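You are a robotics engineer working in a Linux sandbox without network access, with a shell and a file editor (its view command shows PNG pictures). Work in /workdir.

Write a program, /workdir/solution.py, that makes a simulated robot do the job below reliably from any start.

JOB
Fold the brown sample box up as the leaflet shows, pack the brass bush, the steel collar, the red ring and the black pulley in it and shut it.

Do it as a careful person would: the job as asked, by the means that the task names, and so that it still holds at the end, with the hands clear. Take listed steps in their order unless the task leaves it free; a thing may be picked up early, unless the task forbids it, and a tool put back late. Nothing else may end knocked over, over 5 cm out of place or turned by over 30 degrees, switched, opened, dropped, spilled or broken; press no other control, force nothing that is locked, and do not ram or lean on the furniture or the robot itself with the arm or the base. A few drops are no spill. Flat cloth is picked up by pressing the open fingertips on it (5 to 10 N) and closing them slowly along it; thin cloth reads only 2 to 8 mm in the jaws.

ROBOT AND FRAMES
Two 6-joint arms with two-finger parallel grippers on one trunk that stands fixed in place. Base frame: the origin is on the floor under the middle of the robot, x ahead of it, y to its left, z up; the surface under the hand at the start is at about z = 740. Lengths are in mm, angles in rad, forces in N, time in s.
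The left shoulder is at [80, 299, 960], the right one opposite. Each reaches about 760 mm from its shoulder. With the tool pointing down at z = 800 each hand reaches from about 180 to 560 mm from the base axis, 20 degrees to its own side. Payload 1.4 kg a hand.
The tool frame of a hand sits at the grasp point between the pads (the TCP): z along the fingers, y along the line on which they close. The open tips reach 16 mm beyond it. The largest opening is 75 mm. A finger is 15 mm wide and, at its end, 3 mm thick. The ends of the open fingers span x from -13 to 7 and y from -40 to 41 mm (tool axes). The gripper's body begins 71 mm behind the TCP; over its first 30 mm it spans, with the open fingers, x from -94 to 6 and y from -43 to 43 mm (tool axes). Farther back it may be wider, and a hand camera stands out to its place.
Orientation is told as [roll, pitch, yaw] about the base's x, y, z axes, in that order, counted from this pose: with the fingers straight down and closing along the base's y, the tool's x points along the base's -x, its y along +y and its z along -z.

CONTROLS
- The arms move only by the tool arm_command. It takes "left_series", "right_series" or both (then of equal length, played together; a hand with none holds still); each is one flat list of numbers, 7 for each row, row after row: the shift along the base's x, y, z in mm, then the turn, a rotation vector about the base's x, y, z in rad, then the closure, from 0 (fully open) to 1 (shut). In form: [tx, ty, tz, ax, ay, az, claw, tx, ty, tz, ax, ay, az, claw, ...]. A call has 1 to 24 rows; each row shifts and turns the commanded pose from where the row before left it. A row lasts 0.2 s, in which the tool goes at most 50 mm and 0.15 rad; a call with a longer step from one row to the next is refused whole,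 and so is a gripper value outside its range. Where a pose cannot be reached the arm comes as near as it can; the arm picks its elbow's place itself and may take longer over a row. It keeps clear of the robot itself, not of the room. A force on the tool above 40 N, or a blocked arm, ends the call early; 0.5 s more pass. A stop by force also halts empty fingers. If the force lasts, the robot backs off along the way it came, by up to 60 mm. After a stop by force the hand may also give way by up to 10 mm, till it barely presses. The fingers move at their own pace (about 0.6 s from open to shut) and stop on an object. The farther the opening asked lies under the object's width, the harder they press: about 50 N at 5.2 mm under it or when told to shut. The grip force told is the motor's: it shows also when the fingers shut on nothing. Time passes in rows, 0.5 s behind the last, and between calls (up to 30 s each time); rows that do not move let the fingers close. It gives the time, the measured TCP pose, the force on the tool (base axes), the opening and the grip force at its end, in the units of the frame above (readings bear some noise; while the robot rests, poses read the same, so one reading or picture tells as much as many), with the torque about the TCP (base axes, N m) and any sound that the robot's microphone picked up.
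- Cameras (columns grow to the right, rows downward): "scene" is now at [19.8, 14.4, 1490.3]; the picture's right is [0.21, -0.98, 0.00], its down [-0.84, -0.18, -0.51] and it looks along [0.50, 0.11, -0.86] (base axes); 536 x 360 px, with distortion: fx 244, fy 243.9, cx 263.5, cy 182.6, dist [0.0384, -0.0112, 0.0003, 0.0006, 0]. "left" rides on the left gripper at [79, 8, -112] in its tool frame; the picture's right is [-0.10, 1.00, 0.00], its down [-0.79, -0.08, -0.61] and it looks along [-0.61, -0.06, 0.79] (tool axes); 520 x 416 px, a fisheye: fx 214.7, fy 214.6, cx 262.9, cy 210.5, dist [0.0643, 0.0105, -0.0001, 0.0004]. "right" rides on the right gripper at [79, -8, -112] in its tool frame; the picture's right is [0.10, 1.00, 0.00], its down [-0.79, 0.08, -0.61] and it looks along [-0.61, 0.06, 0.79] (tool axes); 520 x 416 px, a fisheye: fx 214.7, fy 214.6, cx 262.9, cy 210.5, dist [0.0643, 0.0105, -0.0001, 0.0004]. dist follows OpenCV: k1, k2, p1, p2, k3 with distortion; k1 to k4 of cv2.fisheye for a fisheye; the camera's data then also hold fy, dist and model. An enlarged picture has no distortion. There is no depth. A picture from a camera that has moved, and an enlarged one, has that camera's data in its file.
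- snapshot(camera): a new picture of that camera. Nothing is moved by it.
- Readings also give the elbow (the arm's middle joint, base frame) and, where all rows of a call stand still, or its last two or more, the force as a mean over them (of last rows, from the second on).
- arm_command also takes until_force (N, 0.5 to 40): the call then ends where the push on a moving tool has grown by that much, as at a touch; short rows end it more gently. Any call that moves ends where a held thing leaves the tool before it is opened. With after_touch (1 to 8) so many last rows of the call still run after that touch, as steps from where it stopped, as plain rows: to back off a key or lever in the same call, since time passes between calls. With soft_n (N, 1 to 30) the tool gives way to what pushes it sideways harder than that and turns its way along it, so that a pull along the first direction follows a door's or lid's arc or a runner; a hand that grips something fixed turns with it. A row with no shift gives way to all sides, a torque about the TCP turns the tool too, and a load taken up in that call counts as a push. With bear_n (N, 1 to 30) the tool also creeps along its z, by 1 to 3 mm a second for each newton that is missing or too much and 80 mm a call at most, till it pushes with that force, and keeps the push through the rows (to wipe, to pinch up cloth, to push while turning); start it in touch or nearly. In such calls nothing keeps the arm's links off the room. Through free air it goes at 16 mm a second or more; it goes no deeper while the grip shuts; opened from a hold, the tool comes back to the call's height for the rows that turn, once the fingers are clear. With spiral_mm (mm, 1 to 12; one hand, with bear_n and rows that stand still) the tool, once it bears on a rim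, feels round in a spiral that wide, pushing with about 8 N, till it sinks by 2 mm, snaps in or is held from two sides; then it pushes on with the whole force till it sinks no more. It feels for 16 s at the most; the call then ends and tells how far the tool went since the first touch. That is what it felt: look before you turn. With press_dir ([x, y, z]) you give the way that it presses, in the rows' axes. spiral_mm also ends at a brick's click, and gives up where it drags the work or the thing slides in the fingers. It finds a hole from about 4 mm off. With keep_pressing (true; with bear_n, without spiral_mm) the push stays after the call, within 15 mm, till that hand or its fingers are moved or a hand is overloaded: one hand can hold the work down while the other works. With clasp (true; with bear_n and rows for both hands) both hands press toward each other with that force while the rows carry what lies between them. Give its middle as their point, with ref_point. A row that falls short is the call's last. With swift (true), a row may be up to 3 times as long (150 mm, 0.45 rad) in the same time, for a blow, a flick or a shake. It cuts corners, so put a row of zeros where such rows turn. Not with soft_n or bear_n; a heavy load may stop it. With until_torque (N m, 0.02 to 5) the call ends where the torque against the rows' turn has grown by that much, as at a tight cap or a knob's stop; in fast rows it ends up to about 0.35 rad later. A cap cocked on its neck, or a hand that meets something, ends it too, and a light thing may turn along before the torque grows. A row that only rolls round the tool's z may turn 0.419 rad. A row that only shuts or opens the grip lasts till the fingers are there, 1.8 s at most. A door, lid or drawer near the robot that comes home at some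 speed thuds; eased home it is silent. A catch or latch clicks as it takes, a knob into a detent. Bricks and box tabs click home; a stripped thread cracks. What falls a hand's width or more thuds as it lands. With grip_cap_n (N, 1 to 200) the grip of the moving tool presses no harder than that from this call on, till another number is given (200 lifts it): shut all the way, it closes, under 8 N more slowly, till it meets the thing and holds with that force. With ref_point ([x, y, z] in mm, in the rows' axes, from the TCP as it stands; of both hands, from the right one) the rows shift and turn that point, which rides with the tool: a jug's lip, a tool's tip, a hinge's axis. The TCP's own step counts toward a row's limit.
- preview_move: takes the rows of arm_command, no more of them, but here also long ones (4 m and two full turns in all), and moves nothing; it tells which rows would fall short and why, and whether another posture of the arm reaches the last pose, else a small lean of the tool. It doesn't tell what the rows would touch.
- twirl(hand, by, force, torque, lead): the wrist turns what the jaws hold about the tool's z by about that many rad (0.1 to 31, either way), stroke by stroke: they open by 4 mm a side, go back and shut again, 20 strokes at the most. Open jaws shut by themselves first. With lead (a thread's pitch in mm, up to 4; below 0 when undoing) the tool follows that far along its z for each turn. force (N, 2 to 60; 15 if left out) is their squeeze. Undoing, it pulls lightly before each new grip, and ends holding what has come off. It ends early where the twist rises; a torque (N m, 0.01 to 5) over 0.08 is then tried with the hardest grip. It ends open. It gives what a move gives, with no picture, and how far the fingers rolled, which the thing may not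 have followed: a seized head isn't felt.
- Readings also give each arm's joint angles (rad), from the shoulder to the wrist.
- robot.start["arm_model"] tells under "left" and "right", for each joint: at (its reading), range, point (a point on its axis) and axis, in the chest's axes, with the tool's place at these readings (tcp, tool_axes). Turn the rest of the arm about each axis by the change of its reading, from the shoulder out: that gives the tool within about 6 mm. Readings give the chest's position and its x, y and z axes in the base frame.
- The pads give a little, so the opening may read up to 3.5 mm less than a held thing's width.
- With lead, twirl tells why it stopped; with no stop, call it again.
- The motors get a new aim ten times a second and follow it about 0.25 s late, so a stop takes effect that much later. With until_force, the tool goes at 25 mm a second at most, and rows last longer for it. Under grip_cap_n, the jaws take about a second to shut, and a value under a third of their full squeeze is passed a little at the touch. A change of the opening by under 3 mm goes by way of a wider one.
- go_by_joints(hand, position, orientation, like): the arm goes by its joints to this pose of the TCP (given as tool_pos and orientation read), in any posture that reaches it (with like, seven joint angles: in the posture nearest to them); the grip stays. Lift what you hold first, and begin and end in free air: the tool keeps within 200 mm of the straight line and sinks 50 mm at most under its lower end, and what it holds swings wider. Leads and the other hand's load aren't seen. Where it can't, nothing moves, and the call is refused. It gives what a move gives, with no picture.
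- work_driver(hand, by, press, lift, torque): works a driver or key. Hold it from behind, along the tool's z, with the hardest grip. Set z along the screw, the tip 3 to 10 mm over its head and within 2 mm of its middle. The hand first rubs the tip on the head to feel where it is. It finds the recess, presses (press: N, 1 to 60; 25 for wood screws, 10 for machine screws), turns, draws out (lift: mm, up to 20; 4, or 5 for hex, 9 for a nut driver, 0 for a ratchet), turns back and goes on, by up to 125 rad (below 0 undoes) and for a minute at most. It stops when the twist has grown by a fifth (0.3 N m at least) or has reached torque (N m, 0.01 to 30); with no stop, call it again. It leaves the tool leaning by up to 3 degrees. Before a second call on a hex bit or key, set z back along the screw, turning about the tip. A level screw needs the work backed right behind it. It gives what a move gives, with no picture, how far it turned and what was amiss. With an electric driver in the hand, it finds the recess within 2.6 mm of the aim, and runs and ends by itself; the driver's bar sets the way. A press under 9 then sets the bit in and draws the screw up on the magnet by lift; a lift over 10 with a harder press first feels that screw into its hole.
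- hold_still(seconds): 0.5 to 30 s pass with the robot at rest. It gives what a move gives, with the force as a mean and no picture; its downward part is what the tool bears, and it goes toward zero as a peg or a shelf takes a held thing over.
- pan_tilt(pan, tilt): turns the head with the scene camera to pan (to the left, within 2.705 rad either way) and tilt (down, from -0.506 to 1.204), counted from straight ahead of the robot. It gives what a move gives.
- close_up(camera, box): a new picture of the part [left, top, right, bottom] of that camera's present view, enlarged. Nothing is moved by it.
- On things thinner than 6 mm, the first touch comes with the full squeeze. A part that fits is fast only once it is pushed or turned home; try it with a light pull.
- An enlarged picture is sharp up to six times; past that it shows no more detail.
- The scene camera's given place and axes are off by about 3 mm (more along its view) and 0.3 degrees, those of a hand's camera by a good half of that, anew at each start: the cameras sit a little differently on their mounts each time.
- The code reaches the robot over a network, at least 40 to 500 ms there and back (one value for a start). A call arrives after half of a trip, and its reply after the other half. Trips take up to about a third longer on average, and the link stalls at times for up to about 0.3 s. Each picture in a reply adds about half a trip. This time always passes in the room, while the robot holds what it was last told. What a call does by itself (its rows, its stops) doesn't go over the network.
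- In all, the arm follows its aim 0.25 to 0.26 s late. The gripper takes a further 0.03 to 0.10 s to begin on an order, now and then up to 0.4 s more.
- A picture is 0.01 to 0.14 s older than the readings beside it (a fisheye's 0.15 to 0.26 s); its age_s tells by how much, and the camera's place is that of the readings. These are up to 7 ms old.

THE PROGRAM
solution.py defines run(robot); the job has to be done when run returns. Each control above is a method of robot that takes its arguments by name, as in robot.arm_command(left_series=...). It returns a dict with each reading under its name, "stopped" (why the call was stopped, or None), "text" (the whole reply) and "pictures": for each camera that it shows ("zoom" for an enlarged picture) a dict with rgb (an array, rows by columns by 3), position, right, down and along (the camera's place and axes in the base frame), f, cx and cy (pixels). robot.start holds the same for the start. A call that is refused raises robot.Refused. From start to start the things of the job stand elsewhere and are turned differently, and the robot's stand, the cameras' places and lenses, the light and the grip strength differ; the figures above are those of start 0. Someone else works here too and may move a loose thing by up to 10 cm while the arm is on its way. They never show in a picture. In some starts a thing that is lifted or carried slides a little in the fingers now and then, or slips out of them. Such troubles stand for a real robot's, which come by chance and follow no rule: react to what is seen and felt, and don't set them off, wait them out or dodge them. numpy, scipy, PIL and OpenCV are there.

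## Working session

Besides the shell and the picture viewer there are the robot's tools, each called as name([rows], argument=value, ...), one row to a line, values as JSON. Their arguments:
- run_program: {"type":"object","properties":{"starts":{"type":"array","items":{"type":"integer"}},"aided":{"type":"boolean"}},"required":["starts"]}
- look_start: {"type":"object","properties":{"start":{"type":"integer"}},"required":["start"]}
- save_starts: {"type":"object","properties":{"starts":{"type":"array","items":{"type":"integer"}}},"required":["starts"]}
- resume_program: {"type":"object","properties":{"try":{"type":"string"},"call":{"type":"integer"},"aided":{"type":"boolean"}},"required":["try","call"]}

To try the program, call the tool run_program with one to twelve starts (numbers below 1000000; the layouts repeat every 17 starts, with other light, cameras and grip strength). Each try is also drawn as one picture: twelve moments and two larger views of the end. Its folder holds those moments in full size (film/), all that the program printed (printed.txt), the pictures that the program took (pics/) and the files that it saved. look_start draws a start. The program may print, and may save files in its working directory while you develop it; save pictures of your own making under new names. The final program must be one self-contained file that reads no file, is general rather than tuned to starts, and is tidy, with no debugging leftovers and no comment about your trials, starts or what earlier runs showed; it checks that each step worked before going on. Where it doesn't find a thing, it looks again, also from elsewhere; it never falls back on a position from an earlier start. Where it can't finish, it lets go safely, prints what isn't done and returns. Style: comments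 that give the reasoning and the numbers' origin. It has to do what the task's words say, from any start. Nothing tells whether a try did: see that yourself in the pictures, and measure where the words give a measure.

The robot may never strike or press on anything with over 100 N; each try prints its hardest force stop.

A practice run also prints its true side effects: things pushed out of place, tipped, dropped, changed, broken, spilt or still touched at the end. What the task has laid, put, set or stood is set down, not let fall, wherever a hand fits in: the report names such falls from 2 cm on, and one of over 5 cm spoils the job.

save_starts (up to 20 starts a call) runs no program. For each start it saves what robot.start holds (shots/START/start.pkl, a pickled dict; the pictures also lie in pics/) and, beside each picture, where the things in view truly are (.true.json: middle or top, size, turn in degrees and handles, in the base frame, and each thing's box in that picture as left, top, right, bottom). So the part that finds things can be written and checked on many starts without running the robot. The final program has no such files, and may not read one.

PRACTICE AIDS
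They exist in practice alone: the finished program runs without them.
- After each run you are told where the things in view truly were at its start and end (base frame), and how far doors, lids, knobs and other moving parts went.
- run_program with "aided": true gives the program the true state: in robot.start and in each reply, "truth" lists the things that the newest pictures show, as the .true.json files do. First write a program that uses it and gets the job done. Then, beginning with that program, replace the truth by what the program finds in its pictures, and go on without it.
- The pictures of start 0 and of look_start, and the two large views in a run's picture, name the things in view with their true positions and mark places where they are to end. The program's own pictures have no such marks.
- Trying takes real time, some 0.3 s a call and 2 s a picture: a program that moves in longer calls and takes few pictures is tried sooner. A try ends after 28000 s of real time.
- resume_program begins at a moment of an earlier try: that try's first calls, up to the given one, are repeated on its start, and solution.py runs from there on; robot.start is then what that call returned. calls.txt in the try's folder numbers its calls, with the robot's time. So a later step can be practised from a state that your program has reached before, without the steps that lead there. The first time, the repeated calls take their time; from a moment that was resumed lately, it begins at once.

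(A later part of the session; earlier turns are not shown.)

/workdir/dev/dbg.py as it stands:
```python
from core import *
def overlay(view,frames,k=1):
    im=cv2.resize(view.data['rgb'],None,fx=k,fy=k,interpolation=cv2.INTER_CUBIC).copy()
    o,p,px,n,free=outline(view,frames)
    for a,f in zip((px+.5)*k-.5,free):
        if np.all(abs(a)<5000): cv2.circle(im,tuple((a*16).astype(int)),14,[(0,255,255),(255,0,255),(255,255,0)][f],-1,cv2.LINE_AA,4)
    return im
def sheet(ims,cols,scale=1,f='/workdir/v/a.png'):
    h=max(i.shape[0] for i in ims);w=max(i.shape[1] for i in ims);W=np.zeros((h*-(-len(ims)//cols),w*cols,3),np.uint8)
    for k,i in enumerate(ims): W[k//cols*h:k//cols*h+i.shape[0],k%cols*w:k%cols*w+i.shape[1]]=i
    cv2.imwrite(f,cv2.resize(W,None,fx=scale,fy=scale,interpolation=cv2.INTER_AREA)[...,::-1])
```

View /workdir/v/a.png

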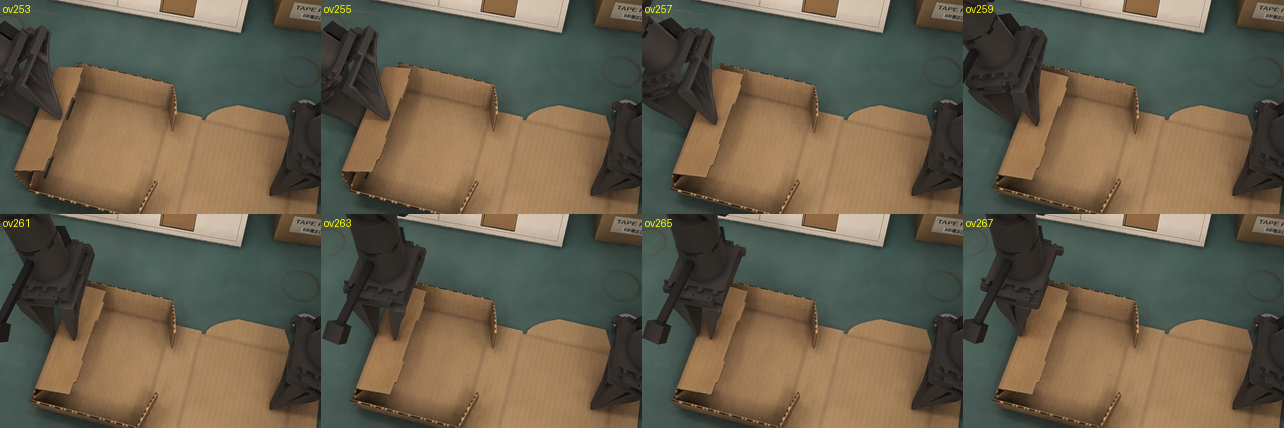

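```bash
cd /workdir; ls; wc -l dev/*.py
```

```text
dev
pics
runs
shots
solution.py
start0
v
   94 dev/boxm.py
   45 dev/cal1.py
   21 dev/cal2.py
   28 dev/cam.py
  425 dev/core.py
   11 dev/dbg.py
   53 dev/exp018.py
   36 dev/exp021.py
   78 dev/exp023.py
   29 dev/geo.py
   35 dev/kin.py
   71 dev/lab.py
   11 dev/m.py
  102 dev/mot.py
  162 dev/rig.py
  344 dev/steps.py
   17 dev/t1.py
   11 dev/t10.py
   19 dev/t11.py
    9 dev/t12.py
   17 dev/t13.py
   11 dev/t14.py
   14 dev/t2.py
   15 dev/t3.py
    6 dev/t4.py
   13 dev/t5.py
    7 dev/t6.py
   14 dev/t7.py
   20 dev/t8.py
   10 dev/t9.py
 1728 total
```

```bash
cd /workdir; cat dev/core.py
```

```text
import cv2
import numpy as np
from scipy.spatial import cKDTree
from scipy.spatial.transform import Rotation

rad, deg = np.radians, np.degrees
X, Y, Z = np.eye(3)
HANDS = ('left', 'right')
TABLE = 740.0   # height of the bench top, from the job sheet
CARD = 3.0      # thickness of the board


# ---------------------------------------------------------------- small geometry

def unit(v):
    return v / (np.linalg.norm(v, axis=-1, keepdims=True) + 1e-12)


def turn(axis, angle):
    """Rotation matrix about a unit axis."""
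    c, s = np.cos(angle), np.sin(angle)
    x, y, z = axis
    k = 1 - c
    return np.array([[c + x * x * k, x * y * k - z * s, x * z * k + y * s],
                     [y * x * k + z * s, c + y * y * k, y * z * k - x * s],
                     [z * x * k - y * s, z * y * k + x * s, c + z * z * k]])


def from_vector(v):
    angle = np.linalg.norm(v)
    return turn(np.asarray(v) / angle, angle) if angle > 1e-12 else np.eye(3)


def to_vector(R):
    return Rotation.from_matrix(R).as_rotvec()


def in_polygon(poly, pts):
    a, b, y = poly, np.roll(poly, -1, 0), pts[:, 1:2]
    rise = np.where(b[:, 1] == a[:, 1], 1e-9, b[:, 1] - a[:, 1])
    cross = ((a[:, 1] > y) != (b[:, 1] > y)) & (pts[:, :1] < a[:, 0] + (b[:, 0] - a[:, 0]) * (y - a[:, 1]) / rise)
    return cross.sum(1) % 2 == 1


# ---------------------------------------------------------------- the box

class Panel:
    """One flat piece of the blank. Its hinge runs through `at`; `out` points from there into the piece."""

    def __init__(self, parent, at, out, outline, slots=()):
        self.parent = parent
        self.at, self.out = np.array([*at, 0.]), np.array([*out, 0.])
        self.axis = np.cross(self.out, Z)
        self.poly = np.array(outline, float)
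        self.width = ((self.poly - self.at[:2]) @ self.out[:2]).max()
        pts, normals, in_slot = [], [], []
        for k, ring in enumerate([self.poly, *map(np.array, slots)]):
            for a, b in zip(ring, np.roll(ring, -1, 0)):
                length = np.linalg.norm(b - a)
                n = max(1, round(length / 6)) if length > 8 or k else 0
                pts += [[*(a + (b - a) * (i + .5) / n), 0] for i in range(n)]
                normals += [[(b - a)[1] / length, (a - b)[0] / length, 0]] * n
                in_slot += [k > 0] * n
        self.rim, self.rim_normal, self.in_slot = np.array(pts), np.array(normals), np.array(in_slot)
        low, high = self.poly.min(0) + 2, self.poly.max(0)
        grid = np.mgrid[low[0]:high[0]:9, low[1]:high[1]:9].reshape(2, -1).T
        grid = grid[in_polygon(self.poly, grid)]
        self.face = np.c_[grid, np.zeros(len(grid))]


def cut_pattern():
    """The blank as measured on enlarged pictures (mm). Origin: middle of the floor; v runs toward the lid."""
    def both(half):
        return half + [(-u, v) for u, v in half[::-1]]

    slots = [[(u, -72.7), (u, -68.3), (u + 37, -68.3), (u + 37, -72.7)] for u in (-69, 32)]
    p = {'floor': Panel(None, (0, 0), (0, 1), both([(91.5, -76.5), (91.5, 76.5)]), slots),
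         'front': Panel('floor', (0, -76.5), (0, -1), both([(91.5, -125), (91.5, -76.5)])),
         'top': Panel('front', (0, -125), (0, -1), both([(89, -131), (89, -125)])),
         'inner': Panel('top', (0, -131), (0, -1), both(
             [(33.5, -178), (35.5, -181), (65.5, -181), (67.5, -178), (86.3, -178), (88.7, -131)])),
         'back': Panel('floor', (0, 76.5), (0, 1), both([(91.5, 76.5), (91.5, 125)])),
         'lid': Panel('back', (0, 125), (0, 1), both([(87.5, 125), (87.5, 268)])),
         'flap': Panel('lid', (0, 268), (0, 1), both([(82, 268), (71, 307)]))}
    for s, k in ((1, '+'), (-1, '-')):
        def side(outline):
            return [(s * u, v) for u, v in outline][::s]

        p['side' + k] = Panel('floor', (s * 91.5, 0), (s, 0), side(
            [(91.5, -73.5), (139.5, -73.5), (139.5, 73.5), (91.5, 73.5)]))
        p['front ear' + k] = Panel('side' + k, (s * 116, -73.5), (0, -1), side(
            [(94.5, -133.5), (128, -133.5), (137.5, -113.5), (137.5, -73.5), (94.5, -73.5)]))
        p['back ear' + k] = Panel('side' + k, (s * 116, 73.5), (0, 1), side(
            [(94.5, 73.5), (137.5, 73.5), (137.5, 108.3), (128, 128.3), (94.5, 128.3)]))
        p['wing' + k] = Panel('lid', (s * 87.5, 210), (s, 0), side(
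            [(87.5, 130.5), (95, 132), (103, 138), (116, 153), (127, 175), (127, 245), (87.5, 260)]))
    return p


PANELS = cut_pattern()
HINGES = list(PANELS)[1:]


def ancestry(name):
    return [] if name == 'floor' else [name] + ancestry(PANELS[name].parent)


def place_panels(pose, angles):
    """For each panel (R, t) that takes points of the flat pattern (z = 0 mid-card) to the base frame."""
    frames = {'floor': (turn(Z, pose[2]), np.array([pose[0], pose[1], TABLE + CARD / 2]))}
    for name in HINGES:
        p = PANELS[name]
        R, t = frames[p.parent]
        fold = turn(p.axis, rad(angles[name]))
        frames[name] = R @ fold, t + R @ (p.at - fold @ p.at)
    return frames


def card_depth(frames, eye, pts):
    """How far along the ray from the eye through each point card is first met, in mm past that point."""
    rays = pts - eye
    far = np.linalg.norm(rays, axis=1)
    depth = np.full(len(pts), np.inf)
    for name, (R, t) in frames.items():
        o, d = (eye - t) @ R, rays @ R
        k = (np.sign(o[2]) * CARD / 2 - o[2]) / np.where(abs(d[:, 2]) < 1e-9, 1e-9, d[:, 2])
        hit = (k > 0) & in_polygon(PANELS[name].poly, o[:2] + d[:, :2] * k[:, None])
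        depth[hit] = np.minimum(depth[hit], ((k - 1) * far)[hit])
    return depth


# ---------------------------------------------------------------- the arms

class Chain:
    """Kinematics of one arm from robot.start['arm_model']; its third entry is a joint this arm lacks."""
    USED = [0, 1, 3, 4, 5, 6]

    def __init__(self, model, chest):
        self.at, self.range = np.array(model['at'])[self.USED], np.array(model['range'])[self.USED]
        self.point = np.array(model['point'])[self.USED] + chest
        self.axis = unit(np.array(model['axis'])[self.USED])
        self.tcp = np.array(model['tcp']) + chest
        self.R = Rotation.from_matrix(np.array(model['tool_axes']).T).as_matrix()

    def forward(self, q):
        """TCP, tool axes, and a point on and the direction of every joint's axis."""
        R, t, points, axes = np.eye(3), np.zeros(3), np.empty((6, 3)), np.empty((6, 3))
        for i in range(6):
            points[i], axes[i] = R @ self.point[i] + t, R @ self.axis[i]
            R = R @ turn(self.axis[i], q[i] - self.at[i])
            t = points[i] - R @ self.point[i]
        return R @ self.tcp + t, R @ self.R, points, axes

    def inverse(self, p, R, q):
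        """Joint angles nearest to q for a tool pose, and the miss in mm (200 mm stand for 1 rad)."""
        for _ in range(40):
            p1, R1, points, axes = self.forward(q)
            miss = np.r_[p - p1, 200 * to_vector(R @ R1.T)]
            if np.linalg.norm(miss) < 0.05:
                break
            J = np.c_[np.cross(axes, p1 - points), 200 * axes].T
            step = np.linalg.solve(J.T @ J + 25 * np.eye(6), J.T @ miss)
            q, before = np.clip(q + step * min(1, 0.5 / abs(step).max()), *self.range.T), q
            if abs(q - before).max() < 1e-4:
                break
        return q, np.linalg.norm(miss)


def read_pose(reply, hand):
    R = Rotation.from_euler('xyz', reply[hand + '_orientation']).as_matrix() @ np.diag([-1., 1, -1])
    return np.array(reply[hand + '_tool_pos']), R


# ---------------------------------------------------------------- pictures

class View:
    """A picture with its camera. `tint` is about +0.3 on brown card, 0 on grey and -0.3 on the green bench."""

    def __init__(self, picture, grey=None):
        self.data = picture
        self.eye = np.array(picture['position'], float)
        self.R = Rotation.from_matrix(np.array([picture[k] for k in ('right', 'down', 'along')]).T).as_matrix()
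        self.rgb = cv2.GaussianBlur(picture['rgb'].astype(np.float32), (0, 0), 0.7)
        r, g, b = np.moveaxis(self.rgb + 8, 2, 0)
        tint = np.log(r / np.sqrt(g * b))
        if grey is None:
            # Each camera has its own colour cast; the card is the commonest warm colour in a wide view.
            count, bins = np.histogram(tint[r > 50], np.arange(0.18, 0.5, 0.02))
            grey = bins[count.argmax()] + 0.01 - 0.3
        self.grey, self.tint = grey, (tint - grey).astype(np.float32)
        self.warmth = (r * np.exp(-grey) - (g + b) / 2).astype(np.float32)
        self.shade = np.log(r + g + b).astype(np.float32)

    def project(self, pts):
        d = self.data
        x, y, z = np.moveaxis((pts - self.eye) @ self.R, -1, 0)
        k = d.get('dist')
        if d.get('model') == 'fisheye':
            r = np.hypot(x, y) + 1e-9
            t = np.arctan2(r, z)
            scale = t * (1 + k[0] * t ** 2 + k[1] * t ** 4 + k[2] * t ** 6 + k[3] * t ** 8) / r
            a, b = x * scale, y * scale
        else:
            a, b = x / np.maximum(z, 1), y / np.maximum(z, 1)
            if d.get('model') == 'radial':
                r2 = np.minimum(a * a + b * b, 3)
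                scale = 1 + k[0] * r2 + k[1] * r2 ** 2 + k[4] * r2 ** 3
                a, b = (a * scale + 2 * k[2] * a * b + k[3] * (r2 + 2 * a * a),
                        b * scale + k[2] * (r2 + 2 * b * b) + 2 * k[3] * a * b)
        return np.stack([d['f'] * a + d['cx'], d.get('fy', d['f']) * b + d['cy']], -1)

    @staticmethod
    def sample(plane, px):
        """Values of an image plane at pixel positions of shape (n, m, 2); NaN outside the picture."""
        px = px.astype(np.float32)
        return cv2.remap(plane, px[..., 0], px[..., 1], cv2.INTER_LINEAR, borderValue=np.nan)


FREE, ON_CARD, SLOT = range(3)   # what lies behind an edge: the room, more card, the inside of a slot


def outline(view, frames):
    """Visible points on the card's edges: owner panel, place, pixel, outward image normal, kind of edge."""
    owner = np.concatenate([[i] * len(p.rim) for i, p in enumerate(PANELS.values())])
    slot = np.concatenate([p.in_slot for p in PANELS.values()])
    pts = np.concatenate([PANELS[n].rim @ R.T + t for n, (R, t) in frames.items()])
    out = np.concatenate([PANELS[n].rim_normal @ R.T for n, (R, t) in frames.items()])
    face = np.array([R[:, 2] for R, t in frames.values()])[owner]
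    ray, along = unit(pts - view.eye), np.cross(face, out)
    across = unit(np.cross(along, ray))
    across *= np.sign((across * out).sum(1))[:, None]
    # Of the two corners of the cut edge, the one that sticks out farther makes the outline.
    pts = pts + face * np.where(slot, 1, np.sign((face * across).sum(1)))[:, None] * CARD / 2
    behind = np.minimum(card_depth(frames, view.eye, pts + across), card_depth(frames, view.eye, pts + 5 * across))
    keep = ((behind > np.where(slot, -8, 12)) & (card_depth(frames, view.eye, pts - across) > -8)
            & (abs((along * ray).sum(1)) < 0.95) & (~slot | (np.linalg.norm(pts - view.eye, axis=1) < 1.3 * view.data['f'])))
    kind = np.where(slot, SLOT, np.where(np.isinf(behind), FREE, ON_CARD))
    owner, pts, across, along, kind = (a[keep] for a in (owner, pts, across, along, kind))
    px = view.project(pts)
    tangent = unit(view.project(pts + along) - px)
    normal = np.c_[tangent[:, 1], -tangent[:, 0]]
    normal *= np.sign((normal * (view.project(pts + across) - px)).sum(1))[:, None]
    return owner, pts, px, normal, kind


def edge_strength(view, px, normal, kind, reach):
    """Evidence (0..1) for a card edge at each half pixel within `reach` along the normals."""
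    offsets = np.arange(-reach - 3, reach + 3.01, 0.5)
    line = px[:, None] + offsets[None, :, None] * normal[:, None]
    tint, warmth, shade = (view.sample(plane, line) for plane in (view.tint, view.warmth, view.shade))
    with np.errstate(invalid='ignore'):
        inside, beyond, darker = tint[:, :-12] > 0.15, tint[:, 12:], shade[:, 4:-8] - shade[:, 8:-4]
        # The robot is dark grey: an edge against it is its own outline, not the card's.
        room = (beyond < -0.1) | ((beyond < 0.12) & (shade[:, :-12] - shade[:, 12:] < 0.8))
        step = (warmth[:, 4:-8] - warmth[:, 8:-4]) / (abs(warmth[:, :-12]) + abs(warmth[:, 12:]) + 15)
        evidence = np.choose(kind[:, None], [step * room, abs(darker) * 3 * (beyond > 0.15), darker.clip(0, 0.7)])
    return offsets[6:-6], np.nan_to_num(evidence * inside)


class Tracker:
    """Kalman filter over the box (place, turn, 14 creases) and the errors of both arms and the head camera.

    An arm's error is a set of joint offsets: a lasting part, and a part that holds near the last look only
    (play and sag change with the posture). So a look from a hand gives that hand's place relative to the box.
    """
    POSE, ANGLES, HEAD = slice(0, 3), slice(3, 17), slice(17, 23)
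    LASTING = {'left': slice(23, 29), 'right': slice(29, 35)}
    LOCAL = {'left': slice(35, 41), 'right': slice(41, 47)}
    LOCAL_SPREAD = np.array([.005, .005, .008, .015, .015, .015])

    def __init__(self, chains):
        self.chains = chains
        self.x = np.zeros(47)
        # The job sheet's figures: head camera 3 mm and 0.3 degrees, hands 2 to 6 degrees in all.
        self.P = np.diag(np.r_[20, 20, .1, [.3] * 14, [3] * 3, [.005] * 3, [.02, .03, .03, .05, .03, .03] * 2,
                               self.LOCAL_SPREAD, self.LOCAL_SPREAD] ** 2)
        self.grey = {}

    @property
    def pose(self):
        return self.x[self.POSE]

    @property
    def angles(self):
        return dict(zip(HINGES, self.x[self.ANGLES]))

    def frames(self, **changed):
        return place_panels(self.pose, {**self.angles, **changed})

    def offsets(self, hand):
        return self.x[self.LASTING[hand]] + self.x[self.LOCAL[hand]]

    def forget(self, index, value, spread):
        self.x[index] = value
        self.P[index, :] = self.P[:, index] = 0
        self.P[index, index] = np.square(spread)

    def set_angle(self, name, value, spread):
        self.forget(3 + HINGES.index(name), value, spread)

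    def spread(self, name):
        i = 3 + HINGES.index(name)
        return np.sqrt(self.P[i, i])

    def loosen(self, mm, turned):
        self.P[[0, 1, 2], [0, 1, 2]] += np.square([mm, mm, turned])

    def view(self, picture, camera, q=None):
        """Wrap a new picture; q: the joint readings of the hand that carries the camera."""
        view = View(picture, self.grey.get(camera))
        self.grey[camera] = view.grey
        view.camera, view.q, view.given = camera, q, (view.eye, view.R)
        if camera in HANDS:
            self.forget(np.r_[self.LOCAL[camera]], 0, self.LOCAL_SPREAD)
        self.correct(view)
        return view

    def correct(self, view):
        eye, R = view.given
        if view.camera in HANDS:
            chain = self.chains[view.camera]
            p0, R0 = chain.forward(view.q)[:2]
            p1, R1, view.points, view.axes = chain.forward(view.q + self.offsets(view.camera))
            view.eye, view.R = p1 + R1 @ R0.T @ (eye - p0), R1 @ R0.T @ R
        else:
            view.eye, view.R = eye + self.x[self.HEAD][:3], from_vector(self.x[self.HEAD][3:]) @ R

    def jacobian(self, view, frames, owner, pts, px, normal):
        """How far each outline point moves along its image normal for a unit change of each state."""
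        g = np.stack([((view.project(pts + 0.1 * e) - px) * normal).sum(1) / 0.1 for e in np.eye(3)], 1)

        def swing(point, axis):
            return (np.cross(axis, pts - point) * g).sum(1)

        J = np.zeros((len(pts), len(self.x)))
        J[:, :2], J[:, 2] = g[:, :2], swing(frames['floor'][1], Z)
        for i, name in enumerate(HINGES):
            R, t = frames[name]
            carried = np.array([name in ancestry(other) for other in PANELS])[owner]
            J[:, 3 + i] = carried * rad(swing(R @ PANELS[name].at + t, R @ PANELS[name].axis))
        if view.camera in HANDS:
            J[:, self.LASTING[view.camera]] = J[:, self.LOCAL[view.camera]] = np.stack(
                [-swing(p, a) for p, a in zip(view.points, view.axes)], 1)
        else:
            J[:, self.HEAD] = -np.c_[g, np.stack([swing(view.eye, e) for e in np.eye(3)], 1)]
        return J

    def fit(self, view, reaches=(24, 16, 10, 6, 4, 3, 2)):
        """Pull the model onto the edges in the picture; returns the share and number of edge points met."""
        x0, weight0 = self.x.copy(), np.linalg.inv(self.P)
        for reach in reaches:
            self.correct(view)
            frames = self.frames()
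            owner, pts, px, normal, kind = outline(view, frames)
            if len(pts) < 10:
                self.x = x0
                return 0, 0
            offsets, strength = edge_strength(view, px, normal, kind, reach)
            best = (strength * np.exp(-(offsets / (1.5 * reach)) ** 2)).argmax(1).clip(2, len(offsets) - 3)
            near = np.take_along_axis(strength, best[:, None] + np.arange(-2, 3), 1)
            peak = (near - near[:, 2:3] / 2).clip(0)
            error = offsets[best] + 0.5 * (peak @ np.arange(-2, 3)) / (peak.sum(1) + 1e-9)
            # Card on card is a faint cue that creases and shadows mimic: trust it only close up, and less.
            trust = (near[:, 2] > 0.15) * np.choose(kind, [1, 0.3 * (reach <= 6), 0.6 * (reach <= 10)])
            J = self.jacobian(view, frames, owner, pts, px, normal)
            sigma, step = max(reach / 3, 0.8), np.zeros(len(x0))
            for _ in range(6):
                # Neighbouring points share their errors, so four of them count as one.
                w = trust / (1 + ((error - J @ step) / (1.5 * sigma)) ** 2) ** 2 / sigma ** 2 / 4
                information = J.T @ (J * w[:, None]) + weight0
                step = np.linalg.solve(information, J.T @ (w * error) - weight0 @ (self.x - x0))
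            self.x = self.x + step
        self.P = np.linalg.inv(information)
        self.correct(view)
        met = (trust > 0) & (abs(error - J @ step) < 1.5)
        # A point that should be card but shows bench, or the other way round, speaks against the fit.
        with np.errstate(invalid='ignore'):
            tint = view.sample(view.tint, px[:, None] + np.array([-4, 4])[None, :, None] * normal[:, None])
            wrong = (kind != SLOT) & (tint[:, 0] < -0.15) | (kind == FREE) & (tint[:, 1] > 0.2)
        return met.sum() / max(1, met.sum() + (wrong & ~met).sum()), int((met & (kind != ON_CARD)).sum())

    def follow(self, view):
        """Fit a picture; where that goes badly, try again with more doubt about the creases and the place.
        A fit that stays bad is not believed. Returns whether the box was recognised."""
        x0, P0, best = self.x, self.P, (0, self.x, self.P)
        for doubt, radius in ((0, 0), (1, 0), (1, 48), (1, 132)):
            self.x, self.P = x0.copy(), P0.copy()
            self.loosen(12 * doubt, 0.06 * doubt)
            for name in HINGES:
                if doubt and self.spread(name) > 3:
                    self.set_angle(name, self.angles[name], 25)
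            if radius:
                self.correct(view)
                self.search(view, self.pose[:2], radius, self.pose[2] + rad(np.arange(-4, 5) * radius / 22))
            share, count = self.fit(view)
            if count > 30 and share > best[0] + 0.02:
                best = share, self.x, self.P
            if best[0] > 0.93:
                break
        self.x, self.P = best[1:] if best[0] > 0.8 else (x0, P0)
        self.correct(view)
        self.share = best[0], count, doubt + radius
        return best[0] > 0.8

    def search(self, view, centre, radius, turns):
        """Coarse place and turn of the box from its colour: card inside the outline, none just outside."""
        frames = place_panels((0, 0, 0), self.angles)
        inner = np.concatenate([PANELS[n].face @ R.T + t for n, (R, t) in frames.items()])[::4]
        outer = np.concatenate([(PANELS[n].rim + 12 * PANELS[n].rim_normal) @ R.T + t
                                for n, (R, t) in frames.items()])
        evidence = np.clip(view.tint / 0.2, -1, 1)
        best = (-np.inf, None)
        for pitch, spin in ((12, turns), (4, rad([-4, -2, 0, 2, 4]))):
            shifts = np.mgrid[-radius:radius + 1:pitch, -radius:radius + 1:pitch, :1].reshape(3, -1).T + [*centre, 0]
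            for yaw in spin + (0 if best[1] is None else best[1][2]):
                R = turn(Z, yaw)
                rim = outer[np.isinf(card_depth(frames, (view.eye - [*centre, 0]) @ R, outer))][::2]
                seen = [np.nan_to_num(view.sample(evidence, view.project(p @ R.T + shifts[:, None])))
                        for p in (inner, rim)]
                score = seen[0].mean(1) - seen[1].mean(1)
                if score.max() > best[0]:
                    best = score.max(), np.r_[shifts[score.argmax(), :2], yaw]
            centre, radius = best[1][:2], 12
        self.forget(np.arange(3), best[1], [8, 8, 0.04])
        return best[0]
```

```bash
cd /workdir; cat dev/rig.py; cat solution.py; cat dev/lab.py
```

```text
from core import *

# ---------------------------------------------------------------- moving

TIP = np.array([0, 0, 16.])                         # end of the shut fingers, in the tool frame
STIFFNESS = np.array([80, 80, 80, 10, 10, 10]) * 1e3  # N mm per rad, from how far a pushing arm trails its aim
DOWN = np.diag([-1., 1, -1])                        # tool axes with the fingers straight down


class Trouble(Exception):
    """A move or a step did not go as planned."""


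def leaning(yaw, lean=0, toward=0):
    """Tool turned by yaw about the vertical, its body then leant toward a compass direction (all degrees)."""
    return from_vector(rad(lean) * turn(Z, rad(toward)) @ Y) @ turn(Z, rad(yaw)) @ DOWN


class Rig:
    """The robot, with what has been seen of its errors and of the box."""

    def __init__(self, robot):
        self.robot, self.reply = robot, robot.start
        chest = np.array(robot.start['chest position'])
        self.chains = {h: Chain(robot.start['arm_model'][h], chest) for h in HANDS}
        self.box = Tracker(self.chains)
        self.sent = {h: read_pose(self.reply, h) for h in HANDS}
        self.opening = {h: 75. for h in HANDS}
        self.lag = {h: np.zeros(6) for h in HANDS}

    def call(self, name, **arguments):
        reply = getattr(self.robot, name)(**arguments)
        self.reply = {**self.reply, **reply}
        return reply

    def joints(self, hand):
        read = np.array(self.reply[hand + '_joint angles'])[Chain.USED]
        return self.chains[hand].inverse(*read_pose(self.reply, hand), read)[0]

    def width(self, hand):
        return self.reply[hand + '_grip_width']

    def where(self, hand, at=TIP):
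        """True place of a point of the tool, and the tool's true axes."""
        p, R = self.chains[hand].forward(self.joints(hand) + self.box.offsets(hand))[:2]
        return p + R @ at, R

    def picture(self, camera):
        picture = self.call('snapshot', camera=camera)['pictures'][camera]
        return self.box.view(picture, camera, self.joints(camera) if camera in HANDS else None)

    def look(self, camera):
        """Bring the box up to date from a new picture; the head camera helps where a hand's has lost it."""
        for eye in (camera, 'scene', camera):
            if self.box.follow(self.picture(eye)) and eye == camera:
                return
        raise Trouble('the box is not recognised')

    def solve(self, hand, point, R, at=TIP):
        """True joint angles that put the tool point `at` on `point`; None where there are none."""
        now = self.joints(hand)
        for seed in (now, np.r_[now[:5], 0]):
            q, miss = self.chains[hand].inverse(point - R @ at, R, seed)
            if miss < 1:
                return q

    def reaches(self, hand, poses, spare=0.06):
        """Whether all (point, R) are within reach with `spare` rad left in each joint for sag and pushing."""
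        low, high = self.chains[hand].range.T + self.box.offsets(hand)
        solutions = (self.solve(hand, *pose) for pose in poses)
        return all(q is not None and (q > low + spare).all() and (q < high - spare).all() for q in solutions)

    def aim(self, hand, point, R, at=TIP, force=None, moment=0, opening=None):
        """The pose to send so that the tool point `at` truly comes to `point` and exerts a force (N) and a
        moment (N mm) there: the joints are springs, so each is sent its torque's worth beyond the place."""
        chain, q = self.chains[hand], self.solve(hand, point, R, at)
        if q is None:
            raise Trouble(f'the {hand} hand does not reach {np.round(point)}')
        if force is not None:
            points, axes = chain.forward(q)[2:]
            q = q + (axes * (np.cross(point - points, force) + moment)).sum(1) / STIFFNESS
        return *chain.forward(q - self.box.offsets(hand) + self.lag[hand])[:2], opening

    def rows(self, hand, way, step, spin):
        (p, R), opening, rows = self.sent[hand], self.opening[hand], []
        for p1, R1, opening1 in way:
            opening1 = opening if opening1 is None else opening1
            swing = to_vector(R1 @ R.T)
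            n = int(max(1, np.ceil(np.linalg.norm(p1 - p) / step), np.ceil(np.linalg.norm(swing) / spin)))
            # The fingers open in step with the way, but shut in one go: only that gives their full squeeze.
            first = min(opening1, max(opening, self.width(hand))) if opening1 > opening else opening1
            rows += [[*(p1 - p) / n, *swing / n, 1 - w / 75] for w in np.linspace(first, opening1, n + 1)[1:]]
            p, R, opening = p1, R1, opening1
        return rows

    def move(self, ways, step=45, spin=0.14, **options):
        """Send each hand along its way, a list of aims, by at most `step` mm and `spin` rad a row."""
        series = {h: self.rows(h, way, step, spin) for h, way in ways.items()}
        count = max(map(len, series.values()))
        for rows in series.values():
            rows += [[0] * 6 + rows[-1][6:]] * (count - len(rows))
        for first in range(0, count, 24):
            part = {h: np.array(rows[first:first + 24]) for h, rows in series.items()}
            reply = self.call('arm_command', **{h + '_series': rows.ravel().tolist() for h, rows in part.items()},
                              **options)
            for h, rows in part.items():
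                p, R = self.sent[h]
                for row in rows:
                    p, R = p + row[:3], from_vector(row[3:6]) @ R
                self.sent[h], self.opening[h] = (p, R), 75 * (1 - rows[-1, 6])
                if 'commanded pose is now the measured' in reply['text']:
                    self.sent[h] = read_pose(reply, h)
            if reply['stopped'] or 'out of reach' in reply['text']:
                raise Trouble(reply['stopped'] or 'a pose was out of reach')

    def wait(self, seconds):
        self.call('hold_still', seconds=seconds)

    def grip(self, hand, opening, **options):
        self.move({hand: [(*self.sent[hand], opening)]}, **options)

    def route(self, hand, point, R, at=TIP, opening=None, clear=70):
        """Aims that take the hand up till its tips are `clear` mm over the bench, across and down to a pose.
        The way across is straight in the joints, so that no joint meets its end on it."""
        chain = self.chains[hand]

        def raised(p, R):
            return p + Z * max(0, TABLE + clear - (p + R @ TIP)[2]), R

        goal = self.aim(hand, point, R, at, opening=opening)
        first = chain.inverse(*raised(*self.sent[hand]), self.joints(hand))[0]
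        last = chain.inverse(*raised(*goal[:2]), self.solve(hand, point, R, at))[0]
        count = int(abs(last - first).max() / 0.4) + 2
        way = [(*raised(*chain.forward(q)[:2]), None) for q in np.linspace(first, last, count)]
        return way[:-1] + [(*way[-1][:2], opening), goal]

    def learn_lag(self, hand):
        """In free air the gap between the aim and the reading is sag and friction; later aims allow for it."""
        q = self.joints(hand)
        self.lag[hand] = self.chains[hand].inverse(*self.sent[hand], q)[0] - q

    def travel(self, hand, point, R, at=TIP, opening=None, clear=70):
        self.move({hand: self.route(hand, point, R, at, opening, clear)}, grip_cap_n=200)
        self.learn_lag(hand)

    def settle(self, hand, point, R, at=TIP, within=1.5, tries=2):
        """Go the last bit to a pose in free air and work off what sag and friction leave of the way."""
        for _ in range(tries):
            self.move({hand: [self.aim(hand, point, R, at)]}, step=15)
            self.learn_lag(hand)
            if np.linalg.norm(self.where(hand, at)[0] - point) < within:
                break

    def insist(self, hand, point, R, at, force, moment=0, within=2.5):
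        """Under load the soft arm stops short of a place: aim beyond it by what is missing, 12 mm at most."""
        beyond = np.zeros(3)
        for _ in range(2):
            missing = point - self.where(hand, at)[0]
            if np.linalg.norm(missing) < within:
                break
            beyond += unit(missing) * min(np.linalg.norm(missing), 6)
            self.move({hand: [self.aim(hand, point + beyond, R, at, force, moment)]}, step=8)
import sys
sys.path.insert(0,'/workdir/dev')
from lab import *
from steps import *
@guarded
def run(g,j):
    j.raise_front();log('== front',g.state());j.roll_in()
"""Development wrapper: log, truth, overlays, resume."""
import pickle, glob, os, time, traceback
import rig as _rig
from rig import *
from dbg import overlay
np.set_printoptions(precision=1,suppress=True,linewidth=200)
LOG=open('log.txt','w')
def log(*a): print(*a,file=LOG,flush=True)
SHORT={'right side':'side+','left side':'side-','right front ear':'front ear+','left front ear':'front ear-','right back ear':'back ear+','left back ear':'back ear-','front wall':'front','wall top':'top','inner wall':'inner','back wall':'back','lid':'lid','lid flap':'flap','right lid wing':'wing+','left lid wing':'wing-'}
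AB={n:''.join(w[0] for w in n.split())+(n[-1] if n[-1] in '+-' else n[1]) for n in HINGES}
START=int(os.getcwd().split('start')[-1]) if 'start' in os.getcwd() else -1
CUR=[None];_follow=Tracker.follow
def follow(box,view):
    r=_follow(box,view);s=CUR[0]
    if s: cv2.imwrite(f'ov{s.n:03d}.png',overlay(view,box.frames())[...,::-1]);log('  look',view.camera,'%.2f %d d%d'%box.share,s.state())
    return r
Tracker.follow=follow
class Lab(Rig):
    def __init__(s,robot):
        s.truth={};s.n=0;s.rec=[];s.np=0;s.resumed=False
        if robot.start['t']>0.5:
            r=robot.start;best=(1e9,)
            for f in sorted(glob.glob(f'/workdir/runs/*start{START}/state.pkl'))[-40:]:
                fh=open(f,'rb')
                while True:
                    try: key,blob=pickle.load(fh)
                    except Exception: break
                    d=abs(r['t']-key[0])*.05+sum(np.linalg.norm(np.array(r[h+'_tool_pos'])-k) for h,k in zip(HANDS,key[1:]))
                    if d<=best[0]+1e-9: best=(d,blob,f)
            s.__dict__.update(pickle.loads(best[1]));s.robot=robot;s.reply={**s.reply,**r};s.resumed=True;log('resumed',round(best[0],2),best[2],'call',s.n)
        else: Rig.__init__(s,robot)
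        s.note(robot.start)
    def note(s,r):
        for t in r.get('truth',[]): s.truth[t['name']]=t
    def save(s):
        s.job={k:v for k,v in s.jobref.__dict__.items() if k not in('rig','box')};d={k:v for k,v in s.__dict__.items() if k not in('robot','reply','jobref')};d['reply']={k:v for k,v in s.reply.items() if k not in('pictures','truth','text')}
        with open('state.pkl','ab') as f: pickle.dump(((s.reply['t'],*[np.array(s.reply[h+'_tool_pos']) for h in HANDS]),pickle.dumps(d)),f)
    def call(s,name,**k):
        s.save()
        r=Rig.call(s,name,**k);s.n+=1;s.note(r)
        if name=='arm_command':
            extra=[l for l in r['text'].split('\n') if l and not l.startswith(('t:','left_','right_','chest','head','left joints','right joints','stops so far'))]
            if extra: log('   >',s.n,' | '.join(extra)[:220])
        return r
    def ta(s): return {SHORT[n[17:]]:t['now'] for n,t in s.truth.items() if 'now' in t and n[17:] in SHORT}
    def tpose(s):
        b=s.truth['brown sample box'];return np.array([*b['centre'][:2],rad(b['yaw'])])
    def state(s):
        p=s.box.pose;ta=s.ta();A=s.box.angles;o=f"#{s.n} t{s.reply['t']:.0f} box {p[0]:.0f},{p[1]:.0f},{deg(p[2])%360:.0f}"
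        if 'brown sample box' in s.truth:
            b=s.truth['brown sample box'];o+=f" (true {b['centre'][0]:.0f},{b['centre'][1]:.0f},{b['yaw']%360:.0f} z{b['centre'][2]-740:.0f} tilt{b['tilt']})"
        return o+' '+' '.join(f"{AB[n]}={A[n]:.0f}"+(f"({ta[n]:.0f})" if n in ta else '') for n in HINGES if abs(A[n])>2 or abs(ta.get(n,0))>2)
    def picture(s,camera):
        view=Rig.picture(s,camera)
        pickle.dump((view.data,camera,view.q,s.box.x,s.box.P,s.box.grey,s.ta()),open(f'view{s.n:03d}.pkl','wb'))
        CUR[0]=s;return view
    def report(s,h,name,tag):
        r=s.reply;ta=s.ta();log('   ',s.n,tag,name,'w%.1f g%.0f'%(s.width(h),r[h+'_grip_force']),'F',np.array(r[h+'_force']),'M',np.array(r[h+'_moment'])*10,' '.join(f'{AB[n]}={a:.1f}' for n,a in ta.items() if abs(a)>2 and (n==name or n in ancestry(name) or name in ancestry(n) or name=='front' and n[:4] in('side','fron') or name=='lid' and n[:4]!='fron')))
    def snap(s,camera,box=None):
        picture=(s.call('snapshot',camera=camera)['pictures'][camera] if box is None else s.call('close_up',camera=camera,box=box)['pictures']['zoom'])
        cv2.imwrite(f'ov{s.n:03d}.png',picture['rgb'][...,::-1])
def guarded(f):
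    def run(robot):
        from steps import Folder
        g=Lab(robot);job=Folder(g)
        if g.resumed: job.__dict__.update(g.job);job.rig=g;job.box=g.box
        g.jobref=job
        try: f(g,job)
        except Exception: log(''.join(l+'\n' for l in traceback.format_exc().split('\n')[-14:] if '^^' not in l and '~~' not in l))
        g.save();log('END',g.state())
    return run
```

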